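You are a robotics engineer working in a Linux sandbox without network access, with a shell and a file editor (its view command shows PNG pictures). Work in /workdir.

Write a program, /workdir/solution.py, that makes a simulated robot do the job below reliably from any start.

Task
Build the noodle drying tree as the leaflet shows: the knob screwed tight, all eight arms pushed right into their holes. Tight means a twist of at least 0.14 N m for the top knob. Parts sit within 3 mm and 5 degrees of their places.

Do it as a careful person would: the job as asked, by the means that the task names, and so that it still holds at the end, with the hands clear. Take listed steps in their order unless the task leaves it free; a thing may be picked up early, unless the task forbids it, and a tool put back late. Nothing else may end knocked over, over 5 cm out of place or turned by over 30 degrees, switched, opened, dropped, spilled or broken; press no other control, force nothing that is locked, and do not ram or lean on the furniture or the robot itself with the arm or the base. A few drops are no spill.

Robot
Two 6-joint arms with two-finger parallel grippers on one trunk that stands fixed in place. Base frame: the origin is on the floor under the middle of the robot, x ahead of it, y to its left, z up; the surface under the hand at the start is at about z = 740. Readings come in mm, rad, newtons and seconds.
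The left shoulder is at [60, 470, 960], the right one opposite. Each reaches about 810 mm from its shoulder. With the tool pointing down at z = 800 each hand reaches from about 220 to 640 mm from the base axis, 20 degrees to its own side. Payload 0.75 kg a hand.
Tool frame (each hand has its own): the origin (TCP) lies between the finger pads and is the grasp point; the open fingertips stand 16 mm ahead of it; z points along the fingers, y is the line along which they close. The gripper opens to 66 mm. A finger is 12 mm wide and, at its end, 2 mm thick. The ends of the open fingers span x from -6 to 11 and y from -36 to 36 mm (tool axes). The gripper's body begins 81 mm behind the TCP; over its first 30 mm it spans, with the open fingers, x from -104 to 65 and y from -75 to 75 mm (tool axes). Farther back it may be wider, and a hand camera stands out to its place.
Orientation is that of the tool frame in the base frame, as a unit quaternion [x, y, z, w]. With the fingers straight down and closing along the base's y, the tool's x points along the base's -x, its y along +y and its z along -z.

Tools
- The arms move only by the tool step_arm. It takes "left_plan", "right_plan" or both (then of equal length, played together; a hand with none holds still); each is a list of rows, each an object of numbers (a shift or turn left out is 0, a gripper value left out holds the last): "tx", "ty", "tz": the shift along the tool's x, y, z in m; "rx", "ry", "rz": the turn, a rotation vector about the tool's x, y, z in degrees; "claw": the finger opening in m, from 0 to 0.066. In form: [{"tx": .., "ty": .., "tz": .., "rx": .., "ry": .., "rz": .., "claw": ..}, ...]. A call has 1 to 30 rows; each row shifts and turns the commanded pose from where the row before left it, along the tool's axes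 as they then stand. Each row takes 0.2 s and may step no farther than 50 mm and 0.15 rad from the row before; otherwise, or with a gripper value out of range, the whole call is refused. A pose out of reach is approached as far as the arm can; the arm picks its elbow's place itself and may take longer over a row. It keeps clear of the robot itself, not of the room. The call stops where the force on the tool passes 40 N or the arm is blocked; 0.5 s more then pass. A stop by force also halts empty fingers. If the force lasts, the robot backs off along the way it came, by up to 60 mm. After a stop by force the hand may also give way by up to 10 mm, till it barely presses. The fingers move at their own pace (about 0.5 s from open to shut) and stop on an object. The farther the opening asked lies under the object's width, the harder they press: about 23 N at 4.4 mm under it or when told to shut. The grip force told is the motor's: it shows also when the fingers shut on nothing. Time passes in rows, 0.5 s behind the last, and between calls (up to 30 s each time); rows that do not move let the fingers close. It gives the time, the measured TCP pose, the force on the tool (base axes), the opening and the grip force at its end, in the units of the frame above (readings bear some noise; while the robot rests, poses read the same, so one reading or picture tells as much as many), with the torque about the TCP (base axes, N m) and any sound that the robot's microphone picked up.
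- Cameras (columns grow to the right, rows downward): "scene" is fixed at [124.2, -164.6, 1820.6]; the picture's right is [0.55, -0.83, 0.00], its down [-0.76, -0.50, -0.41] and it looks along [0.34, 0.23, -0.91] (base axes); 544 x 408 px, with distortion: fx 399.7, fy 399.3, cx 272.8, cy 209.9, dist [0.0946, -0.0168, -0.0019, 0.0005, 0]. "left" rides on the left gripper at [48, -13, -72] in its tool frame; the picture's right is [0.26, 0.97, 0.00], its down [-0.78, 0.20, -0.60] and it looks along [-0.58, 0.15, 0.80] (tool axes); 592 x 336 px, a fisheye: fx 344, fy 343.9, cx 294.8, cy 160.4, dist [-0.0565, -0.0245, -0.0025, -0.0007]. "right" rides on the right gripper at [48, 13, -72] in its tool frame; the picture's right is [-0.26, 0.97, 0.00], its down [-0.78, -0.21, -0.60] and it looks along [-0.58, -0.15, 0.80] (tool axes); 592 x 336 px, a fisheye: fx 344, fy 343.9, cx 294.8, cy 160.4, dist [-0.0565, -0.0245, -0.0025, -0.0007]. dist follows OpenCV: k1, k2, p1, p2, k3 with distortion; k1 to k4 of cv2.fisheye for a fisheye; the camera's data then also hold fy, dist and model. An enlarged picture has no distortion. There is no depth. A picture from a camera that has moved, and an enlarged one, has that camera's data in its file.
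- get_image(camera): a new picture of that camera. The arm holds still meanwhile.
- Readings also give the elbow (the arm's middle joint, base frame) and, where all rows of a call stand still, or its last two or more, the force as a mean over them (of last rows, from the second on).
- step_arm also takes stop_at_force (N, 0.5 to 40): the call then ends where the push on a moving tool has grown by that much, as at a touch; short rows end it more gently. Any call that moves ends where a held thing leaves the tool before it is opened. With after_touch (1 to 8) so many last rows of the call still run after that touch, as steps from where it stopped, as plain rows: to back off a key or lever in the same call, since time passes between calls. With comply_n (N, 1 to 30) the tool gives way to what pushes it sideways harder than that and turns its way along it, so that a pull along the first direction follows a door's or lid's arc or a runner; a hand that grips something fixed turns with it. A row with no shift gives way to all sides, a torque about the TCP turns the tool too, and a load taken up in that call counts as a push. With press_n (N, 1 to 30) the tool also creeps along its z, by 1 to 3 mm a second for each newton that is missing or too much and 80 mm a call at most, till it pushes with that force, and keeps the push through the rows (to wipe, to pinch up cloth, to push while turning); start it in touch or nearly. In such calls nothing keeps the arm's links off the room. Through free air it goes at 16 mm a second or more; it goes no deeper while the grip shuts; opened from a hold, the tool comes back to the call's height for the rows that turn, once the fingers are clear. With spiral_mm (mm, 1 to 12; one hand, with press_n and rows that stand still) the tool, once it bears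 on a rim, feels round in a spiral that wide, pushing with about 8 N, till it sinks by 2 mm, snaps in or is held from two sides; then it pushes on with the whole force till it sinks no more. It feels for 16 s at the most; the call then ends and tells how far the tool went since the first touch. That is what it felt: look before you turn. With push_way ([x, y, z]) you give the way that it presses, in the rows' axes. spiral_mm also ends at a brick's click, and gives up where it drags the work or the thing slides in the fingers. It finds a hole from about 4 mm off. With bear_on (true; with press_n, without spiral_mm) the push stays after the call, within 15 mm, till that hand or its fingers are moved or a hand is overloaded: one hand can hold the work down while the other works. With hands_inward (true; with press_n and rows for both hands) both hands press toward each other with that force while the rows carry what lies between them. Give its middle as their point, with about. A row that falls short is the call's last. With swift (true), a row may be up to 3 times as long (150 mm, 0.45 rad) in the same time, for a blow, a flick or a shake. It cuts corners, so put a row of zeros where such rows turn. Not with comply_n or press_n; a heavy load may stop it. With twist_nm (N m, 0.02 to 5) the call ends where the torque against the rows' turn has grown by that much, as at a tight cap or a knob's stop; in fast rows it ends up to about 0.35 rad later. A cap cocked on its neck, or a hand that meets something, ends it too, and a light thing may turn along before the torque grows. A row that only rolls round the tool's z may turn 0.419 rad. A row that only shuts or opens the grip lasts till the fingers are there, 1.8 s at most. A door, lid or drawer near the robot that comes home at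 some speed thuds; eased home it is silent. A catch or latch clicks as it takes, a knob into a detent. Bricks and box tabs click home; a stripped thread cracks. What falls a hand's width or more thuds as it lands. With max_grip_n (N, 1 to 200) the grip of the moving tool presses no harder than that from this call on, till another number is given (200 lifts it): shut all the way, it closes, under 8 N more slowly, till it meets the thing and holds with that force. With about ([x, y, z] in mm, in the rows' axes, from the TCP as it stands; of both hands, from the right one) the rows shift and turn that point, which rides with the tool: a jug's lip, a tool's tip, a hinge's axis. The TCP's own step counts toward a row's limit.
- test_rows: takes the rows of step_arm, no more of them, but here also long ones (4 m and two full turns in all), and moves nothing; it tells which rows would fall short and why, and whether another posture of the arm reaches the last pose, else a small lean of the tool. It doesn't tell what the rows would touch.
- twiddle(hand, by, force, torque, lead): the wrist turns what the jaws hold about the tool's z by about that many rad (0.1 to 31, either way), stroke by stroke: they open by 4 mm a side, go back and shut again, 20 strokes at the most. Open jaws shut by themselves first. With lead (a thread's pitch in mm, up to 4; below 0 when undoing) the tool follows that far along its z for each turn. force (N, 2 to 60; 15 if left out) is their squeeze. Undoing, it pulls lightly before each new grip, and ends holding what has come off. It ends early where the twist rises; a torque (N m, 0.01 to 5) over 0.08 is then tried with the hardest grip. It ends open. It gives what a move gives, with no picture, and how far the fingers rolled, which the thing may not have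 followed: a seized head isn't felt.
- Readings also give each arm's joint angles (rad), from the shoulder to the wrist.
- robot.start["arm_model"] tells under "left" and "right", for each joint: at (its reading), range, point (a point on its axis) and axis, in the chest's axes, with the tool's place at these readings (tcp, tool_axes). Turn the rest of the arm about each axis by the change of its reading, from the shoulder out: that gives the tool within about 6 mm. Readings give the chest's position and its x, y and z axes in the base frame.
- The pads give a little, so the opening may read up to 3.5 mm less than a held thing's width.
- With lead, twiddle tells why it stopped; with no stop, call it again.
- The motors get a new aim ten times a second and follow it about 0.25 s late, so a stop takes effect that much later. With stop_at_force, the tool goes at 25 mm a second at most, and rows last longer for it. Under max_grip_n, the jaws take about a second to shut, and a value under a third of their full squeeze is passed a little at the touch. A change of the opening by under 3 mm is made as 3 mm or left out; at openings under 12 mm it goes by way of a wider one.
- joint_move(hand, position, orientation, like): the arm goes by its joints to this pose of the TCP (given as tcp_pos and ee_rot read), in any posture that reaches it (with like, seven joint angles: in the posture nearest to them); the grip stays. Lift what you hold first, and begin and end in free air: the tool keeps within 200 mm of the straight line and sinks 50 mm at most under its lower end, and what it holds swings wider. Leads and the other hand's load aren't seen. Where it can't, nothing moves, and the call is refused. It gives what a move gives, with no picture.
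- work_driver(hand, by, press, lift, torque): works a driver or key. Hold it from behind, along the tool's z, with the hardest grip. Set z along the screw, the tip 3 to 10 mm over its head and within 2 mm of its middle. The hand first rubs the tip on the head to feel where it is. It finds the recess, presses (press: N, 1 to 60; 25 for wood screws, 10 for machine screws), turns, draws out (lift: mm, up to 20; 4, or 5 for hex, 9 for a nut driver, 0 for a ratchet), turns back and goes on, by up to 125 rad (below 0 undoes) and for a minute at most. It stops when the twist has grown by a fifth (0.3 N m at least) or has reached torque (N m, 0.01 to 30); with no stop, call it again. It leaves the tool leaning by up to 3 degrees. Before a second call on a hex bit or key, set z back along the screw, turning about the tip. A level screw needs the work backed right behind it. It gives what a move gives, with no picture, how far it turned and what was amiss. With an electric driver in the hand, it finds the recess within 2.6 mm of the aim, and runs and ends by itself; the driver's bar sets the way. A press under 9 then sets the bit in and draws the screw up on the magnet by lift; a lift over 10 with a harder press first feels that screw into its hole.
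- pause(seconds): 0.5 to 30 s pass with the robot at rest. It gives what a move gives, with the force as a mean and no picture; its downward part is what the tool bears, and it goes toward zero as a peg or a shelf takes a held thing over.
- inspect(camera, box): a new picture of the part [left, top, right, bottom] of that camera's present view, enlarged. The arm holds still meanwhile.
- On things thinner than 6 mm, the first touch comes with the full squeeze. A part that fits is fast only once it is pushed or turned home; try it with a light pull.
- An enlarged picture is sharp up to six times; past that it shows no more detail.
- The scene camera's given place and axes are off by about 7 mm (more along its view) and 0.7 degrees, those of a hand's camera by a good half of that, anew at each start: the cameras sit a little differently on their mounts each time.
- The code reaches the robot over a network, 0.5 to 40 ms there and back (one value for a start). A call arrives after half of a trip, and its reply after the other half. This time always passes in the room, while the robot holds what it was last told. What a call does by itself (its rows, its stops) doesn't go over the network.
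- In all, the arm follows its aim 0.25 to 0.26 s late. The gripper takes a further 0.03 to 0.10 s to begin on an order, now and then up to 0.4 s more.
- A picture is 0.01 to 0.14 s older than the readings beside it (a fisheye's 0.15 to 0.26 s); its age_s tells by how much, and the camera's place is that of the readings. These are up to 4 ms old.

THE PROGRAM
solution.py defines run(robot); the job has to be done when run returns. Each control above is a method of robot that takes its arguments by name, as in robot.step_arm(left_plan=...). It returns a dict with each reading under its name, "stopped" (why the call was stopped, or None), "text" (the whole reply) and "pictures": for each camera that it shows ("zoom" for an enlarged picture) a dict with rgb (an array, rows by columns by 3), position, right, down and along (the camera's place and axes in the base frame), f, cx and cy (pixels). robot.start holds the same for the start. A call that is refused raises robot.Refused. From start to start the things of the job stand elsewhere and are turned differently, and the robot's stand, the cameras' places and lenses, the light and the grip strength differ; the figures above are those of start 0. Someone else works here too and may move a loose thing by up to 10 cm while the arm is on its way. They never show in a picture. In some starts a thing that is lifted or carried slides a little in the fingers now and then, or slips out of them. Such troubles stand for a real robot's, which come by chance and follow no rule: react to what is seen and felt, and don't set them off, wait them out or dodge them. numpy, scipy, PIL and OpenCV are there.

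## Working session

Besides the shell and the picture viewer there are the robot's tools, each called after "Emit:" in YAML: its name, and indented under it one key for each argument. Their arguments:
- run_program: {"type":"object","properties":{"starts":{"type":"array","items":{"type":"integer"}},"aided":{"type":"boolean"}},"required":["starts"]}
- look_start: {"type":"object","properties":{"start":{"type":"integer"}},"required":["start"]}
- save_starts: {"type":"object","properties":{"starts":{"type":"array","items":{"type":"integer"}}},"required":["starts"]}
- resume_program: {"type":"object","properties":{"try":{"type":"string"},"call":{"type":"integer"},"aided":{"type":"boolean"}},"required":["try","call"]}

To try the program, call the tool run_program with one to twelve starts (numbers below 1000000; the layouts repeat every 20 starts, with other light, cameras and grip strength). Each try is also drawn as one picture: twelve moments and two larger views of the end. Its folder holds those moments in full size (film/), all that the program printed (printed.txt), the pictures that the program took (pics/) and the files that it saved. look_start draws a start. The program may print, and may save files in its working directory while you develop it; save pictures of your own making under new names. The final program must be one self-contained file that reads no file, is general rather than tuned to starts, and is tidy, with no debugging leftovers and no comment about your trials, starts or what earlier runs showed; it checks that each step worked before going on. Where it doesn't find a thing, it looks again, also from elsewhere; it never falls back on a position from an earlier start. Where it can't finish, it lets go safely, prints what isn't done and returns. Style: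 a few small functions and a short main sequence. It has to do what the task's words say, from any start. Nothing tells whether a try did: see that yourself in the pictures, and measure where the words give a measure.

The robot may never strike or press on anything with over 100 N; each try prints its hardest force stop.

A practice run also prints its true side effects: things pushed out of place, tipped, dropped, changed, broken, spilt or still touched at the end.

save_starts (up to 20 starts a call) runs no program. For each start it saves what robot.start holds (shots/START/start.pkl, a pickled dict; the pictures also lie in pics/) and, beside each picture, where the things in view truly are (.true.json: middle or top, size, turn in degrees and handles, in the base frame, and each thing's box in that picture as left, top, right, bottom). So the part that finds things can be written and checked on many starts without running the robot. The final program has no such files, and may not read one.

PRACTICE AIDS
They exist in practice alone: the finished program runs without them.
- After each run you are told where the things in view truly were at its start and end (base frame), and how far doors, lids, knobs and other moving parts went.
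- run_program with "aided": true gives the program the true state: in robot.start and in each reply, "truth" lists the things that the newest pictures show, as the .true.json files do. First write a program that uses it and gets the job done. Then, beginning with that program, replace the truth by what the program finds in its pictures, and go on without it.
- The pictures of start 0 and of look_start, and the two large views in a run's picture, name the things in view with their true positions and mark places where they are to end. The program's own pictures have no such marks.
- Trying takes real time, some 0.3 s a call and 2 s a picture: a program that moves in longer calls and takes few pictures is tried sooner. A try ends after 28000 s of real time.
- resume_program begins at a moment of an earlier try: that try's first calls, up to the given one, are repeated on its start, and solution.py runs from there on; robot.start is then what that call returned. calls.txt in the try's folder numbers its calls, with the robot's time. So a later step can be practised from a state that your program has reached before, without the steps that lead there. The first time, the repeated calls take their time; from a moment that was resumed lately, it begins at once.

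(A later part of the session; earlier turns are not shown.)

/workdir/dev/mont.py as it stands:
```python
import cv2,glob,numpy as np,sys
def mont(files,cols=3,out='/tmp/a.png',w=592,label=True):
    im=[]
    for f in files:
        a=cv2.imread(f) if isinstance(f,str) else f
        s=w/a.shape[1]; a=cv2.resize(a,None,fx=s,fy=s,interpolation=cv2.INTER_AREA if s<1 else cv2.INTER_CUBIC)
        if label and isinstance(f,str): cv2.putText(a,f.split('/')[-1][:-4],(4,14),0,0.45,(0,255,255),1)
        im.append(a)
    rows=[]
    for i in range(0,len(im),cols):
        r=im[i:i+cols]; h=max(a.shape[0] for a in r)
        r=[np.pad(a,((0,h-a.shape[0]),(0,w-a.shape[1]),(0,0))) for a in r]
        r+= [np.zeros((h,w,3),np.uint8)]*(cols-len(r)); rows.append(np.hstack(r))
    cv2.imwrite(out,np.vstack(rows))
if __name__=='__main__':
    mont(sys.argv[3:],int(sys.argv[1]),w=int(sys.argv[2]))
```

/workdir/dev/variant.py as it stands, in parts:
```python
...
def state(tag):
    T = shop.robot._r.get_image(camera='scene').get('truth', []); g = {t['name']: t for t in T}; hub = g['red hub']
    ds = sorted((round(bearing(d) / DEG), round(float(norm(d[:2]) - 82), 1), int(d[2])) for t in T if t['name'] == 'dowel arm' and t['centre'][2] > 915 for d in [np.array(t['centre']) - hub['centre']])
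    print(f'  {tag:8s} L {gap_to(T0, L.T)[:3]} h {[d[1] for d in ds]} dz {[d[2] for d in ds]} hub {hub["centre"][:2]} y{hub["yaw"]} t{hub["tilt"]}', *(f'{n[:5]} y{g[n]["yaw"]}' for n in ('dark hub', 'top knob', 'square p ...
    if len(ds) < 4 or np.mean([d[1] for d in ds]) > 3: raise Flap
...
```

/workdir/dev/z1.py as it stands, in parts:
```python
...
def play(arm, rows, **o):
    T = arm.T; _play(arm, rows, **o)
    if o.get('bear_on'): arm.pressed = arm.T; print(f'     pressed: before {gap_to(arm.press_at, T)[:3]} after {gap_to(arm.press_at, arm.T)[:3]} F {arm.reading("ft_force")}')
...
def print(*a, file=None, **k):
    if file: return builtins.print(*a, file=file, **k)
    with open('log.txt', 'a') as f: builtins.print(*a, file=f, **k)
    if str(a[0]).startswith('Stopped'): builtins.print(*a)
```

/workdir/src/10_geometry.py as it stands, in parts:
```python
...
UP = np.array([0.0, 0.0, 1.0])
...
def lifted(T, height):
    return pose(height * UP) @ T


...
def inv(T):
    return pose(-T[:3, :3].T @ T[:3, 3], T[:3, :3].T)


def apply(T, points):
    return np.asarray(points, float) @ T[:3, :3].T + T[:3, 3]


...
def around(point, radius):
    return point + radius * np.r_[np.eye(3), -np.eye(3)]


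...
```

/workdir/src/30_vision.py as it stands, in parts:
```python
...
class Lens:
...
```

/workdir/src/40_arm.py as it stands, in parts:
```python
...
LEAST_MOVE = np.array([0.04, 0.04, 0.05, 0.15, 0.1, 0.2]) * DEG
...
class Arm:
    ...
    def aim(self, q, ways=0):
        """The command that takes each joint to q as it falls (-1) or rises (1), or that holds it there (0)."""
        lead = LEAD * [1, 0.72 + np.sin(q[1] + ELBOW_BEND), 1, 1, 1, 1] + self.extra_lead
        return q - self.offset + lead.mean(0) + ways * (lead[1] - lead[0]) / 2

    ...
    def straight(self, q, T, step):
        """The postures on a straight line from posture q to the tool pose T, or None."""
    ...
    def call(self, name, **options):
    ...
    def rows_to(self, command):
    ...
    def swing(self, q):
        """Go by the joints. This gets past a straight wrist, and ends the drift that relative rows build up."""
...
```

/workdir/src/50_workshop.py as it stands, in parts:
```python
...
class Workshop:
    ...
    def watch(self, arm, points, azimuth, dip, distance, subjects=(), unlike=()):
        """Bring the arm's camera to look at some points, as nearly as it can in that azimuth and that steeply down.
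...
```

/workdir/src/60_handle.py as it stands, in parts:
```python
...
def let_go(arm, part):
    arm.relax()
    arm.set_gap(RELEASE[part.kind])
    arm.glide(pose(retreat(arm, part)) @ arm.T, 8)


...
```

Emit:
resume_program:
  try: "065_start34"
  call: 1412
  aided: true

```text
start 34: the program ran to its end; ended at 2406 s after 18 calls; force stops 0; side effects: none; picture: runs/087_start34/film.png
truly, at the start (base frame, mm): weighted tree base middle [507.0, 22.0, 756.0], turned -16.0 degrees; square post middle [481.0, 436.0, 765.0], turned -91.0 degrees; long sleeve middle [496.0, 314.0, 798.0], turned -80.0 degrees; dark hub middle [332.0, 354.0, 758.0], turned 69.0 degrees; short sleeve middle [753.0, 333.0, 760.0], turned -6.0 degrees; red hub middle [357.0, 205.0, 760.0], turned 73.0 degrees; thick washer middle [512.0, 381.0, 752.0], turned -81.0 degrees; dowel arm middle [542.0, -134.0, 762.0], turned -8.0 degrees; dowel arm middle [537.0, -168.0, 762.0], turned -8.0 degrees; dowel arm middle [531.0, -203.0, 762.0], turned -8.0 degrees; dowel arm middle [526.0, -237.0, 762.0], turned -8.0 degrees; dowel arm middle [521.0, -272.0, 762.0], turned -8.0 degrees; dowel arm middle [516.0, -307.0, 762.0], turned -8.0 degrees; dowel arm middle [511.0, -341.0, 762.0], turned -8.0 degrees; dowel arm middle [506.0, -376.0, 762.0], turned -8.0 degrees; top knob middle [508.0, 202.0, 762.0], turned -142.0 degrees
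truly, at the end (base frame, mm): weighted tree base middle [390.0, 66.0, 756.0], turned -12.0 degrees; long sleeve middle [390.0, 65.0, 822.0], turned 163.0 degrees; dark hub middle [390.0, 66.0, 884.0], turned -102.0 degrees; short sleeve middle [390.0, 66.0, 916.0], turned -124.0 degrees; red hub middle [389.0, 65.0, 948.0], turned 168.0 degrees; thick washer middle [390.0, 66.0, 964.0], turned -176.0 degrees; dowel arm middle [470.0, 49.0, 881.0], turned 168.0 degrees; dowel arm middle [407.0, 146.0, 881.0], turned 78.0 degrees; dowel arm middle [373.0, -15.0, 881.0], turned 79.0 degrees; dowel arm middle [310.0, 83.0, 881.0], turned -13.0 degrees; dowel arm middle [462.0, 114.0, 947.0], turned 34.0 degrees; dowel arm middle [435.0, -10.0, 947.0], turned 120.0 degrees; dowel arm middle [337.0, 138.0, 945.0], turned -53.0 degrees; dowel arm middle [314.0, 15.0, 944.0], turned 34.0 degrees; top knob middle [390.0, 66.0, 984.0], turned -167.0 degrees; dowel board middle [524.0, -253.0, 751.0], turned -99.0 degrees
```

```bash
cd /workdir; for r in $(ls runs | tail -5); do echo == $r; grep -v pressed runs/$r/log.txt; done
```

```text
== 083_start34
VARIANT 0
  twisted  L [-0.3 -0.3  0.1] h [0.2, -0.0, 0.9, 1.0] dz [-3, -1, -3, -3] hub [389.0, 65.0] y165.0 t0 dark  y-102.0 top k y-168.0
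  let go   L [-0.3 -0.5  0. ] h [-1.2, -0.0, 1.4, 1.0] dz [-3, -3, -3, -3] hub [389.0, 64.0] y165.0 t0 dark  y-102.0 top k y-168.0
  lifted   L [-0.61 -0.32  9.02] h [10.7] dz [-7] hub [390.0, 66.0] y166.0 t0 dark  y-102.0 top k y-169.0
FLAP
== 084_start34
VARIANT 1
  twisted  L [-0.9  -0.6   0.21] h [-0.0, -0.1, 2.1, 2.7] dz [-4, -1, -3, -3] hub [389.0, 64.0] y164.0 t0 dark  y-103.0 top k y-169.0
  let go   L [-0.7  -0.5   0.11] h [0.5, -0.1, 2.6, 1.9] dz [-4, -3, -3, -3] hub [389.0, 64.0] y164.0 t0 dark  y-103.0 top k y-169.0
  lifted   L [-1.21 -0.12  9.12] h [0.9, -0.6, 1.7, 3.2] dz [-3, -3, -3, -4] hub [390.0, 65.0] y164.0 t0 dark  y-103.0 top k y-169.0
  lifted   L [ 1.8  -2.25  9.43] h [0.5, -1.0, 2.2, 2.4] dz [-3, -3, -3, -4] hub [390.0, 65.0] y165.0 t0 dark  y-103.0 top k y-168.0
  lifted   L [ 1.78 -1.94 10.03] h [1.0, -1.0, 1.4, 2.9] dz [-3, -3, -3, -4] hub [390.0, 65.0] y165.0 t0 dark  y-102.0 top k y-169.0
  lifted   L [-1.09 -1.76  9.25] h [1.0, -0.5, 1.4, 2.1] dz [-3, -3, -3, -4] hub [390.0, 65.0] y165.0 t0 dark  y-102.0 top k y-168.0
  lifted   L [ 6.67 -5.33  9.81] h [0.7, -0.5, 1.4, 2.1] dz [-3, -3, -3, -4] hub [390.0, 65.0] y166.0 t0 dark  y-102.0 top k y-168.0
  lifted   L [ 0.87 -5.91  9.33] h [2.9, 0.9, 2.7, 3.4] dz [-4, -3, -4, -4] hub [390.0, 65.0] y166.0 t0 dark  y-102.0 top k y-168.0
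== 085_start34
VARIANT 2
  first    L [0.6 0.5 0.2] h [0.6, -0.8, 0.8, 1.9] dz [-3, -2, -3, -3] hub [391.0, 65.0] y173.0 t0 dark  y-101.0 top k y-166.0
  twisted  L [0.1 0.1 0.1] h [1.2, 0.1, 0.9, 1.6] dz [-3, -2, -3, -3] hub [390.0, 65.0] y170.0 t0 dark  y-101.0 top k y-165.0
  let go   L [ 0.  -0.3  0. ] h [1.2, 0.1, 0.9, 1.6] dz [-3, -3, -3, -3] hub [390.0, 65.0] y170.0 t0 dark  y-101.0 top k y-166.0
  lifted   L [-0.21 -0.61  9.62] h [8.4, 5.1] dz [-7, -5] hub [390.0, 65.0] y170.0 t0 dark  y-101.0 top k y-166.0
FLAP
== 086_start34
VARIANT 3
  first    L [-0.8  -0.5   0.21] h [0.5, -0.1, 1.7, 1.9] dz [-4, -1, -3, -3] hub [389.0, 64.0] y164.0 t0 dark  y-103.0 top k y-169.0
  twisted  L [-0.4 -0.3  0.1] h [1.5, -0.2, 1.2, 1.2] dz [-3, -2, -3, -3] hub [390.0, 65.0] y168.0 t0 dark  y-103.0 top k y-169.0
  let go   L [-0.4 -0.2  0.1] h [0.4, -0.2, 2.1, 2.3] dz [-3, -3, -3, -3] hub [390.0, 64.0] y167.0 t0 dark  y-103.0 top k y-169.0
  lifted   L [-0.51 -0.21  9.62] h [10.4] dz [-7] hub [390.0, 66.0] y167.0 t0 dark  y-103.0 top k y-168.0
FLAP
== 087_start34
VARIANT 4
  raised   L [ 0.1 -0.1  0.1] h [-0.4, 0.1, 0.7, 1.6] dz [-3, 1, -3, -5] hub [390.0, 65.0] y170.0 t1 dark  y-102.0 top k y-167.0
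  twisted  L [ 0.  -0.2  0. ] h [-0.7, -0.5, 2.1, 1.5] dz [-3, 0, -3, -3] hub [389.0, 64.0] y168.0 t0 dark  y-102.0 top k y-167.0
  let go   L [-0.1 -0.2  0. ] h [-0.7, 0.4, 1.2, 1.5] dz [-3, -3, -3, -3] hub [389.0, 64.0] y168.0 t0 dark  y-102.0 top k y-167.0
  lifted   L [-0.51 -0.71  9.92] h [0.1, -0.2, 1.2, 2.1] dz [-3, -3, -3, -3] hub [390.0, 65.0] y168.0 t0 dark  y-102.0 top k y-167.0
  lifted   L [ 1.6  -2.15  9.23] h [8.1, 6.0, 5.9, 7.6] dz [-4, -1, -1, -3] hub [389.0, 65.0] y168.0 t0 dark  y-102.0 top k y-167.0
FLAP
```

```bash
cd /workdir; cat > dev/variants.py <<'EOF'
let_go(R, dowel)
hub = shop['red hub']
shop.watch(R, [hub.at], 0, 8, 230, shop.things)
window = Lens(R.picture).window(apply(inv(R.T @ R.camera), around(hub.at - 15 * UP, 62)))
def snap(tag):
    r = shop.robot._r.inspect(camera='right', box=window); p = r['pictures']['zoom']
    cv2.imwrite(f'z_{len(os.listdir(".")):03d}_{tag}.png', p['rgb'][:, :, ::-1]); print(tag, r['time_s'], p.get('age_s'), p['f'], p['position'])
R.call('pause', seconds=1); snap('pressed'); snap('pressed')
L.swing(L.q); snap('swung')
path = L.straight(L.q, lifted(L.T, 25), 3); start = L.q
ways = (np.abs(np.array(path) - start).max(0) > LEAST_MOVE) * np.sign(path[0] - start)
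L.play(L.rows_to(L.aim(start, ways)) + L.rows_to(L.aim(path[1], ways)))
for i in range(36): snap('free'); time.sleep(0.01)
state('end')
EOF
rm -rf /tmp/var; mkdir /tmp/var
```

```text
(no output)
```

Emit:
resume_program:
  try: "065_start34"
  call: 1412
  aided: true

```text
start 34: the program crashed; ended at 2401 s after 9 calls; force stops 0; side effects: hw tree knob is still touched; picture: runs/088_start34/film.png
truly, at the start (base frame, mm): weighted tree base middle [507.0, 22.0, 756.0], turned -16.0 degrees; square post middle [481.0, 436.0, 765.0], turned -91.0 degrees; long sleeve middle [496.0, 314.0, 798.0], turned -80.0 degrees; dark hub middle [332.0, 354.0, 758.0], turned 69.0 degrees; short sleeve middle [753.0, 333.0, 760.0], turned -6.0 degrees; red hub middle [357.0, 205.0, 760.0], turned 73.0 degrees; thick washer middle [512.0, 381.0, 752.0], turned -81.0 degrees; dowel arm middle [542.0, -134.0, 762.0], turned -8.0 degrees; dowel arm middle [537.0, -168.0, 762.0], turned -8.0 degrees; dowel arm middle [531.0, -203.0, 762.0], turned -8.0 degrees; dowel arm middle [526.0, -237.0, 762.0], turned -8.0 degrees; dowel arm middle [521.0, -272.0, 762.0], turned -8.0 degrees; dowel arm middle [516.0, -307.0, 762.0], turned -8.0 degrees; dowel arm middle [511.0, -341.0, 762.0], turned -8.0 degrees; dowel arm middle [506.0, -376.0, 762.0], turned -8.0 degrees; top knob middle [508.0, 202.0, 762.0], turned -142.0 degrees
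truly, at the end (base frame, mm): weighted tree base middle [390.0, 66.0, 756.0], turned -12.0 degrees; square post middle [390.0, 65.0, 862.0], turned -102.0 degrees; long sleeve middle [390.0, 65.0, 822.0], turned 163.0 degrees; dark hub middle [389.0, 65.0, 884.0], turned -102.0 degrees; short sleeve middle [389.0, 65.0, 916.0], turned -124.0 degrees; red hub middle [389.0, 65.0, 948.0], turned 169.0 degrees; thick washer middle [389.0, 64.0, 965.0], turned -176.0 degrees; dowel arm middle [469.0, 48.0, 881.0], turned 168.0 degrees; dowel arm middle [407.0, 145.0, 881.0], turned 78.0 degrees; dowel arm middle [373.0, -16.0, 880.0], turned 78.0 degrees; dowel arm middle [310.0, 83.0, 881.0], turned -13.0 degrees; dowel arm middle [459.0, 110.0, 945.0], turned 33.0 degrees; dowel arm middle [435.0, -3.0, 945.0], turned 123.0 degrees; dowel arm middle [341.0, 132.0, 945.0], turned -53.0 degrees; dowel arm middle [322.0, 18.0, 945.0], turned 35.0 degrees; top knob middle [389.0, 64.0, 984.0], turned -167.0 degrees
Traceback (most recent call last):
  File "solution.py", line 2304, in run
    try: _run(robot)
         ~~~~^^^^^^^
  File "solution.py", line 2301, in run
    exec(open('/workdir/dev/variant.py').read(), env)
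    ~~~~^^^^^^^^^^^^^^^^^^^^^^^^^^^^^^^^^^^^^^^^^^^^^
  File "<string>", line 30, in <module>
  File "<string>", line 8, in <module>
  File "<string>", line 7, in snap
KeyError: 'time_s'
```

```bash
cd /workdir; r=$(ls runs | tail -1); cut -c1-150 runs/$r/log.txt; python3 dev/mont.py 6 300 $(ls runs/$r/z_*.png | head -24)
```

```text
VARIANT 0
CHECKPOINT crash at call 1409 t=2401 cpu=1
```

```bash
cd /workdir; sed -i "s/r\['time_s'\], //" dev/variants.py; rm -rf /tmp/var; mkdir /tmp/var
```

```text
(no output)
```

Emit:
resume_program:
  try: "065_start34"
  call: 1412
  aided: true

```text
start 34: the program ran to its end; ended at 2404 s after 50 calls; force stops 0; side effects: hw tree arm4 on the floor; hw tree arm7 on the floor; picture: runs/089_start34/film.png
truly, at the start (base frame, mm): weighted tree base middle [507.0, 22.0, 756.0], turned -16.0 degrees; square post middle [481.0, 436.0, 765.0], turned -91.0 degrees; long sleeve middle [496.0, 314.0, 798.0], turned -80.0 degrees; dark hub middle [332.0, 354.0, 758.0], turned 69.0 degrees; short sleeve middle [753.0, 333.0, 760.0], turned -6.0 degrees; red hub middle [357.0, 205.0, 760.0], turned 73.0 degrees; thick washer middle [512.0, 381.0, 752.0], turned -81.0 degrees; dowel arm middle [542.0, -134.0, 762.0], turned -8.0 degrees; dowel arm middle [537.0, -168.0, 762.0], turned -8.0 degrees; dowel arm middle [531.0, -203.0, 762.0], turned -8.0 degrees; dowel arm middle [526.0, -237.0, 762.0], turned -8.0 degrees; dowel arm middle [521.0, -272.0, 762.0], turned -8.0 degrees; dowel arm middle [516.0, -307.0, 762.0], turned -8.0 degrees; dowel arm middle [511.0, -341.0, 762.0], turned -8.0 degrees; dowel arm middle [506.0, -376.0, 762.0], turned -8.0 degrees; top knob middle [508.0, 202.0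, 762.0], turned -142.0 degrees
truly, at the end (base frame, mm): weighted tree base middle [390.0, 66.0, 756.0], turned -12.0 degrees; square post middle [390.0, 66.0, 863.0], turned -102.0 degrees; long sleeve middle [390.0, 65.0, 822.0], turned 163.0 degrees; dark hub middle [390.0, 66.0, 884.0], turned -102.0 degrees; short sleeve middle [390.0, 66.0, 916.0], turned -124.0 degrees; red hub middle [389.0, 65.0, 948.0], turned 169.0 degrees; thick washer middle [389.0, 65.0, 965.0], turned -176.0 degrees; dowel arm middle [470.0, 48.0, 881.0], turned 168.0 degrees; dowel arm middle [406.0, 146.0, 881.0], turned 78.0 degrees; dowel arm middle [373.0, -16.0, 881.0], turned 79.0 degrees; dowel arm middle [310.0, 83.0, 881.0], turned -13.0 degrees; dowel arm middle [430.0, 125.0, 791.0], turned 36.0 degrees; dowel arm middle [439.0, -6.0, 947.0], turned 126.0 degrees; dowel arm middle [339.0, 138.0, 941.0], turned -55.0 degrees; dowel arm middle [315.0, 19.0, 942.0], turned 31.0 degrees; top knob middle [389.0, 66.0, 984.0], turned -167.0 degrees
```

```bash
cd /workdir; r=$(ls runs | tail -1); cut -c1-150 runs/$r/log.txt; tail -42 runs/$r/calls.txt | tr '\n' ' '; python3 dev/mont.py 6 300 $(ls runs/$r/z_*.png | head -24)
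```

```text
VARIANT 0
pressed 0.244 1128.7 [ 277.8 -133.6  983.6]
pressed 0.241 1128.7 [ 277.8 -133.6  983.6]
swung 0.224 1128.7 [ 277.8 -133.5  983.6]
free 0.22 1128.7 [ 277.8 -133.4  983.6]
free 0.237 1128.7 [ 277.8 -133.4  983.6]
free 0.234 1128.7 [ 277.8 -133.4  983.6]
free 0.24 1128.7 [ 277.8 -133.4  983.6]
free 0.224 1128.7 [ 277.8 -133.4  983.6]
free 0.23 1128.7 [ 277.8 -133.4  983.6]
free 0.227 1128.7 [ 277.8 -133.4  983.6]
free 0.224 1128.7 [ 277.8 -133.4  983.6]
free 0.24 1128.7 [ 277.8 -133.4  983.6]
free 0.247 1128.7 [ 277.8 -133.4  983.6]
free 0.244 1128.7 [ 277.8 -133.4  983.6]
free 0.217 1128.7 [ 277.8 -133.4  983.6]
free 0.224 1128.7 [ 277.8 -133.4  983.6]
free 0.23 1128.7 [ 277.8 -133.4  983.6]
free 0.227 1128.7 [ 277.8 -133.4  983.6]
free 0.244 1128.7 [ 277.8 -133.4  983.6]
free 0.217 1128.7 [ 277.8 -133.4  983.6]
free 0.247 1128.7 [ 277.7 -133.4  983.6]
free 0.22 1128.7 [ 277.7 -133.4  983.6]
free 0.227 1128.7 [ 277.7 -133.4  983.6]
free 0.234 1128.7 [ 277.7 -133.4  983.6]
free 0.23 1128.7 [ 277.7 -133.4  983.6]
free 0.247 1128.7 [ 277.7 -133.4  983.6]
free 0.22 1128.7 [ 277.7 -133.4  983.6]
free 0.217 1128.7 [ 277.7 -133.4  983.6]
free 0.224 1128.7 [ 277.7 -133.4  983.6]
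free 0.23 1128.7 [ 277.7 -133.4  983.6]
free 0.237 1128.7 [ 277.7 -133.4  983.6]
free 0.244 1128.7 [ 277.7 -133.4  983.6]
free 0.217 1128.7 [ 277.7 -133.4  983.6]
free 0.224 1128.7 [ 277.7 -133.4  983.6]
free 0.22 1128.7 [ 277.7 -133.4  983.6]
free 0.227 1128.7 [ 277.7 -133.4  983.6]
free 0.234 1128.7 [ 277.7 -133.4  983.6]
free 0.24 1128.7 [ 277.7 -133.4  983.6]
free 0.237 1128.7 [ 277.7 -133.4  983.6]
  end      L [-1.21 -0.17  3.41] h [5.1, 4.8, 6.5] dz [-6, -1, -7] hub [389.0, 65.0] y169.0 t1 dark  y-102.0 top k y-167.0 squar y-102.0
FLAP
1421 2400.9 s inspect 1422 2400.9 s inspect 1423 2401.7 s joint_move 1424 2401.7 s inspect 1425 2402.7 s step_arm 1426 2402.7 s inspect 1427 2402.8 s inspect 1428 2402.8 s inspect 1429 2402.8 s inspect 1430 2402.9 s inspect 1431 2402.9 s inspect 1432 2402.9 s inspect 1433 2403.0 s inspect 1434 2403.0 s inspect 1435 2403.1 s inspect 1436 2403.1 s inspect 1437 2403.1 s inspect 1438 2403.2 s inspect 1439 2403.2 s inspect 1440 2403.2 s inspect 1441 2403.3 s inspect 1442 2403.3 s inspect 1443 2403.4 s inspect 1444 2403.4 s inspect 1445 2403.4 s inspect 1446 2403.5 s inspect 1447 2403.5 s inspect 1448 2403.6 s inspect 1449 2403.6 s inspect 1450 2403.6 s inspect 1451 2403.7 s inspect 1452 2403.7 s inspect 1453 2403.8 s inspect 1454 2403.8 s inspect 1455 2403.8 s inspect 1456 2403.9 s inspect 1457 2403.9 s inspect 1458 2403.9 s inspect 1459 2404.0 s inspect 1460 2404.0 s inspect 1461 2404.1 s inspect 1462 2404.1 s get_image 
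```

View /tmp/a.png

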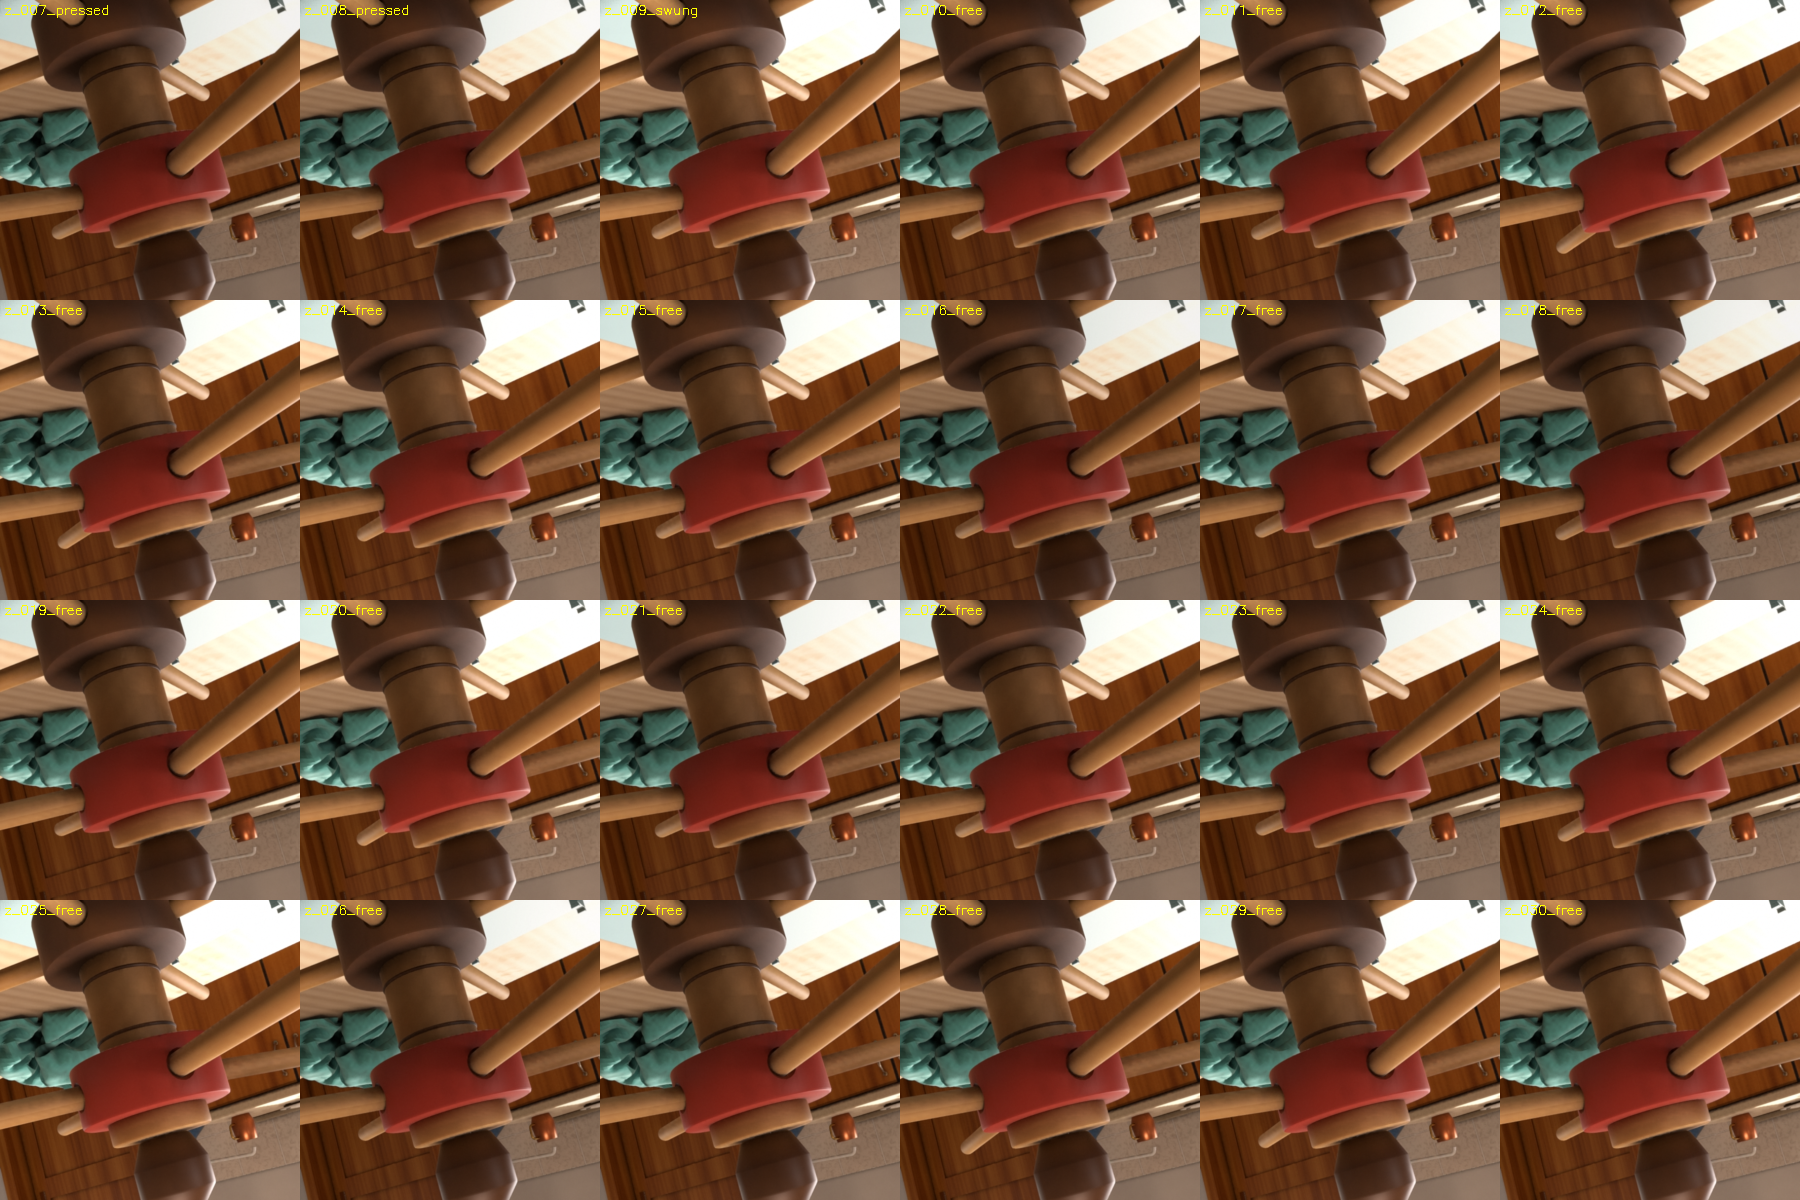

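```bash
cd /workdir; r=runs/089_start34; python3 -c "
import cv2,glob
fs=sorted(glob.glob('$r/z_*.png')); a=[cv2.imread(fs[i]) for i in (2,14)]; print(a[0].shape); cv2.imwrite('/tmp/b.png', cv2.hconcat(a))"
```

```text
(592, 592, 3)
```

View /tmp/b.png

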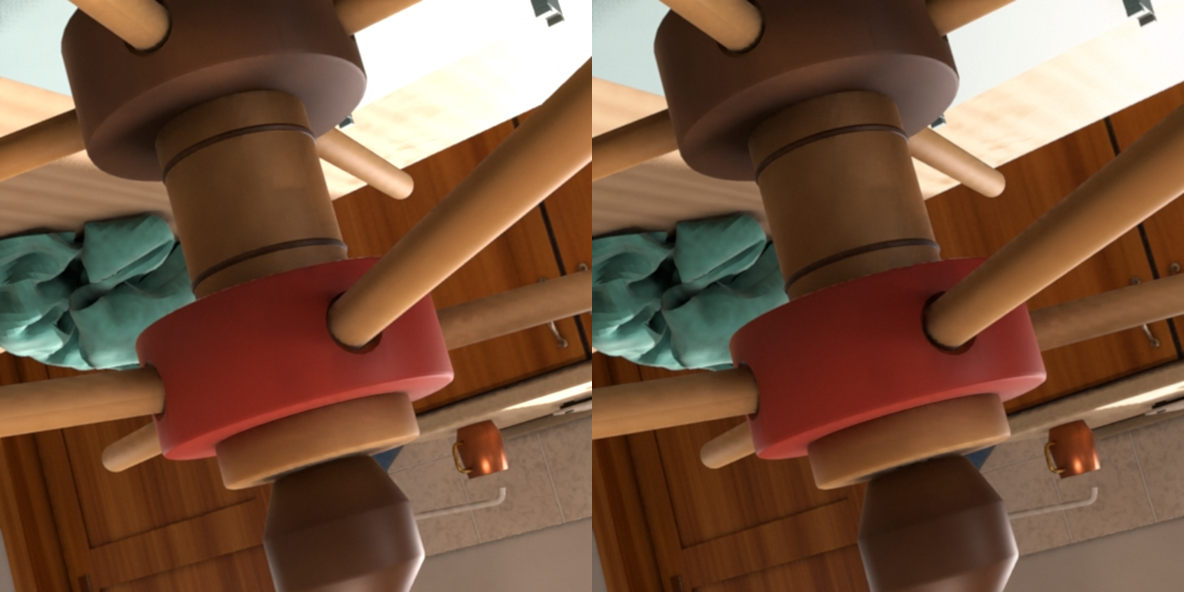

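```bash
cd /workdir; ls; wc -l src/*; cat dev/build.sh dev/res.sh
```

```text
bak
dev
pics
runs
shots
solution.py
src
start0
  246 src/10_geometry.py
  111 src/20_parts.py
  191 src/30_vision.py
  210 src/40_arm.py
  236 src/50_workshop.py
  209 src/55_search.py
   78 src/57_survey.py
  302 src/60_handle.py
  455 src/70_build.py
 2038 total
#!/bin/bash
# no argument: the final program; else with hooks and an experiment file
cd /workdir
if [ -z "$1" ]; then cat src/*.py > solution.py; else cat src/*.py dev/hooks.py "$@" dev/guard.py > solution.py; fi
python3 -m py_compile solution.py && rm -rf __pycache__ && wc -l solution.py
#!/bin/bash
# dev/res.sh RUN CHECKPOINT [STOP_AFTER]: builds the dev program resuming there and prints the call number
cd /workdir
if [ -z "$1" ]; then echo "" > /tmp/res.py; else
case $2 in c*) C="'$2'";; *) C=$2;; esac
printf "\nRESUME = ('$1', $C)\nSTOP_AFTER = ${3:-99}\n" > /tmp/res.py
grep -h "CHECKPOINT $2 " runs/$1/log.txt; fi
dev/build.sh dev/z1.py /tmp/res.py
```

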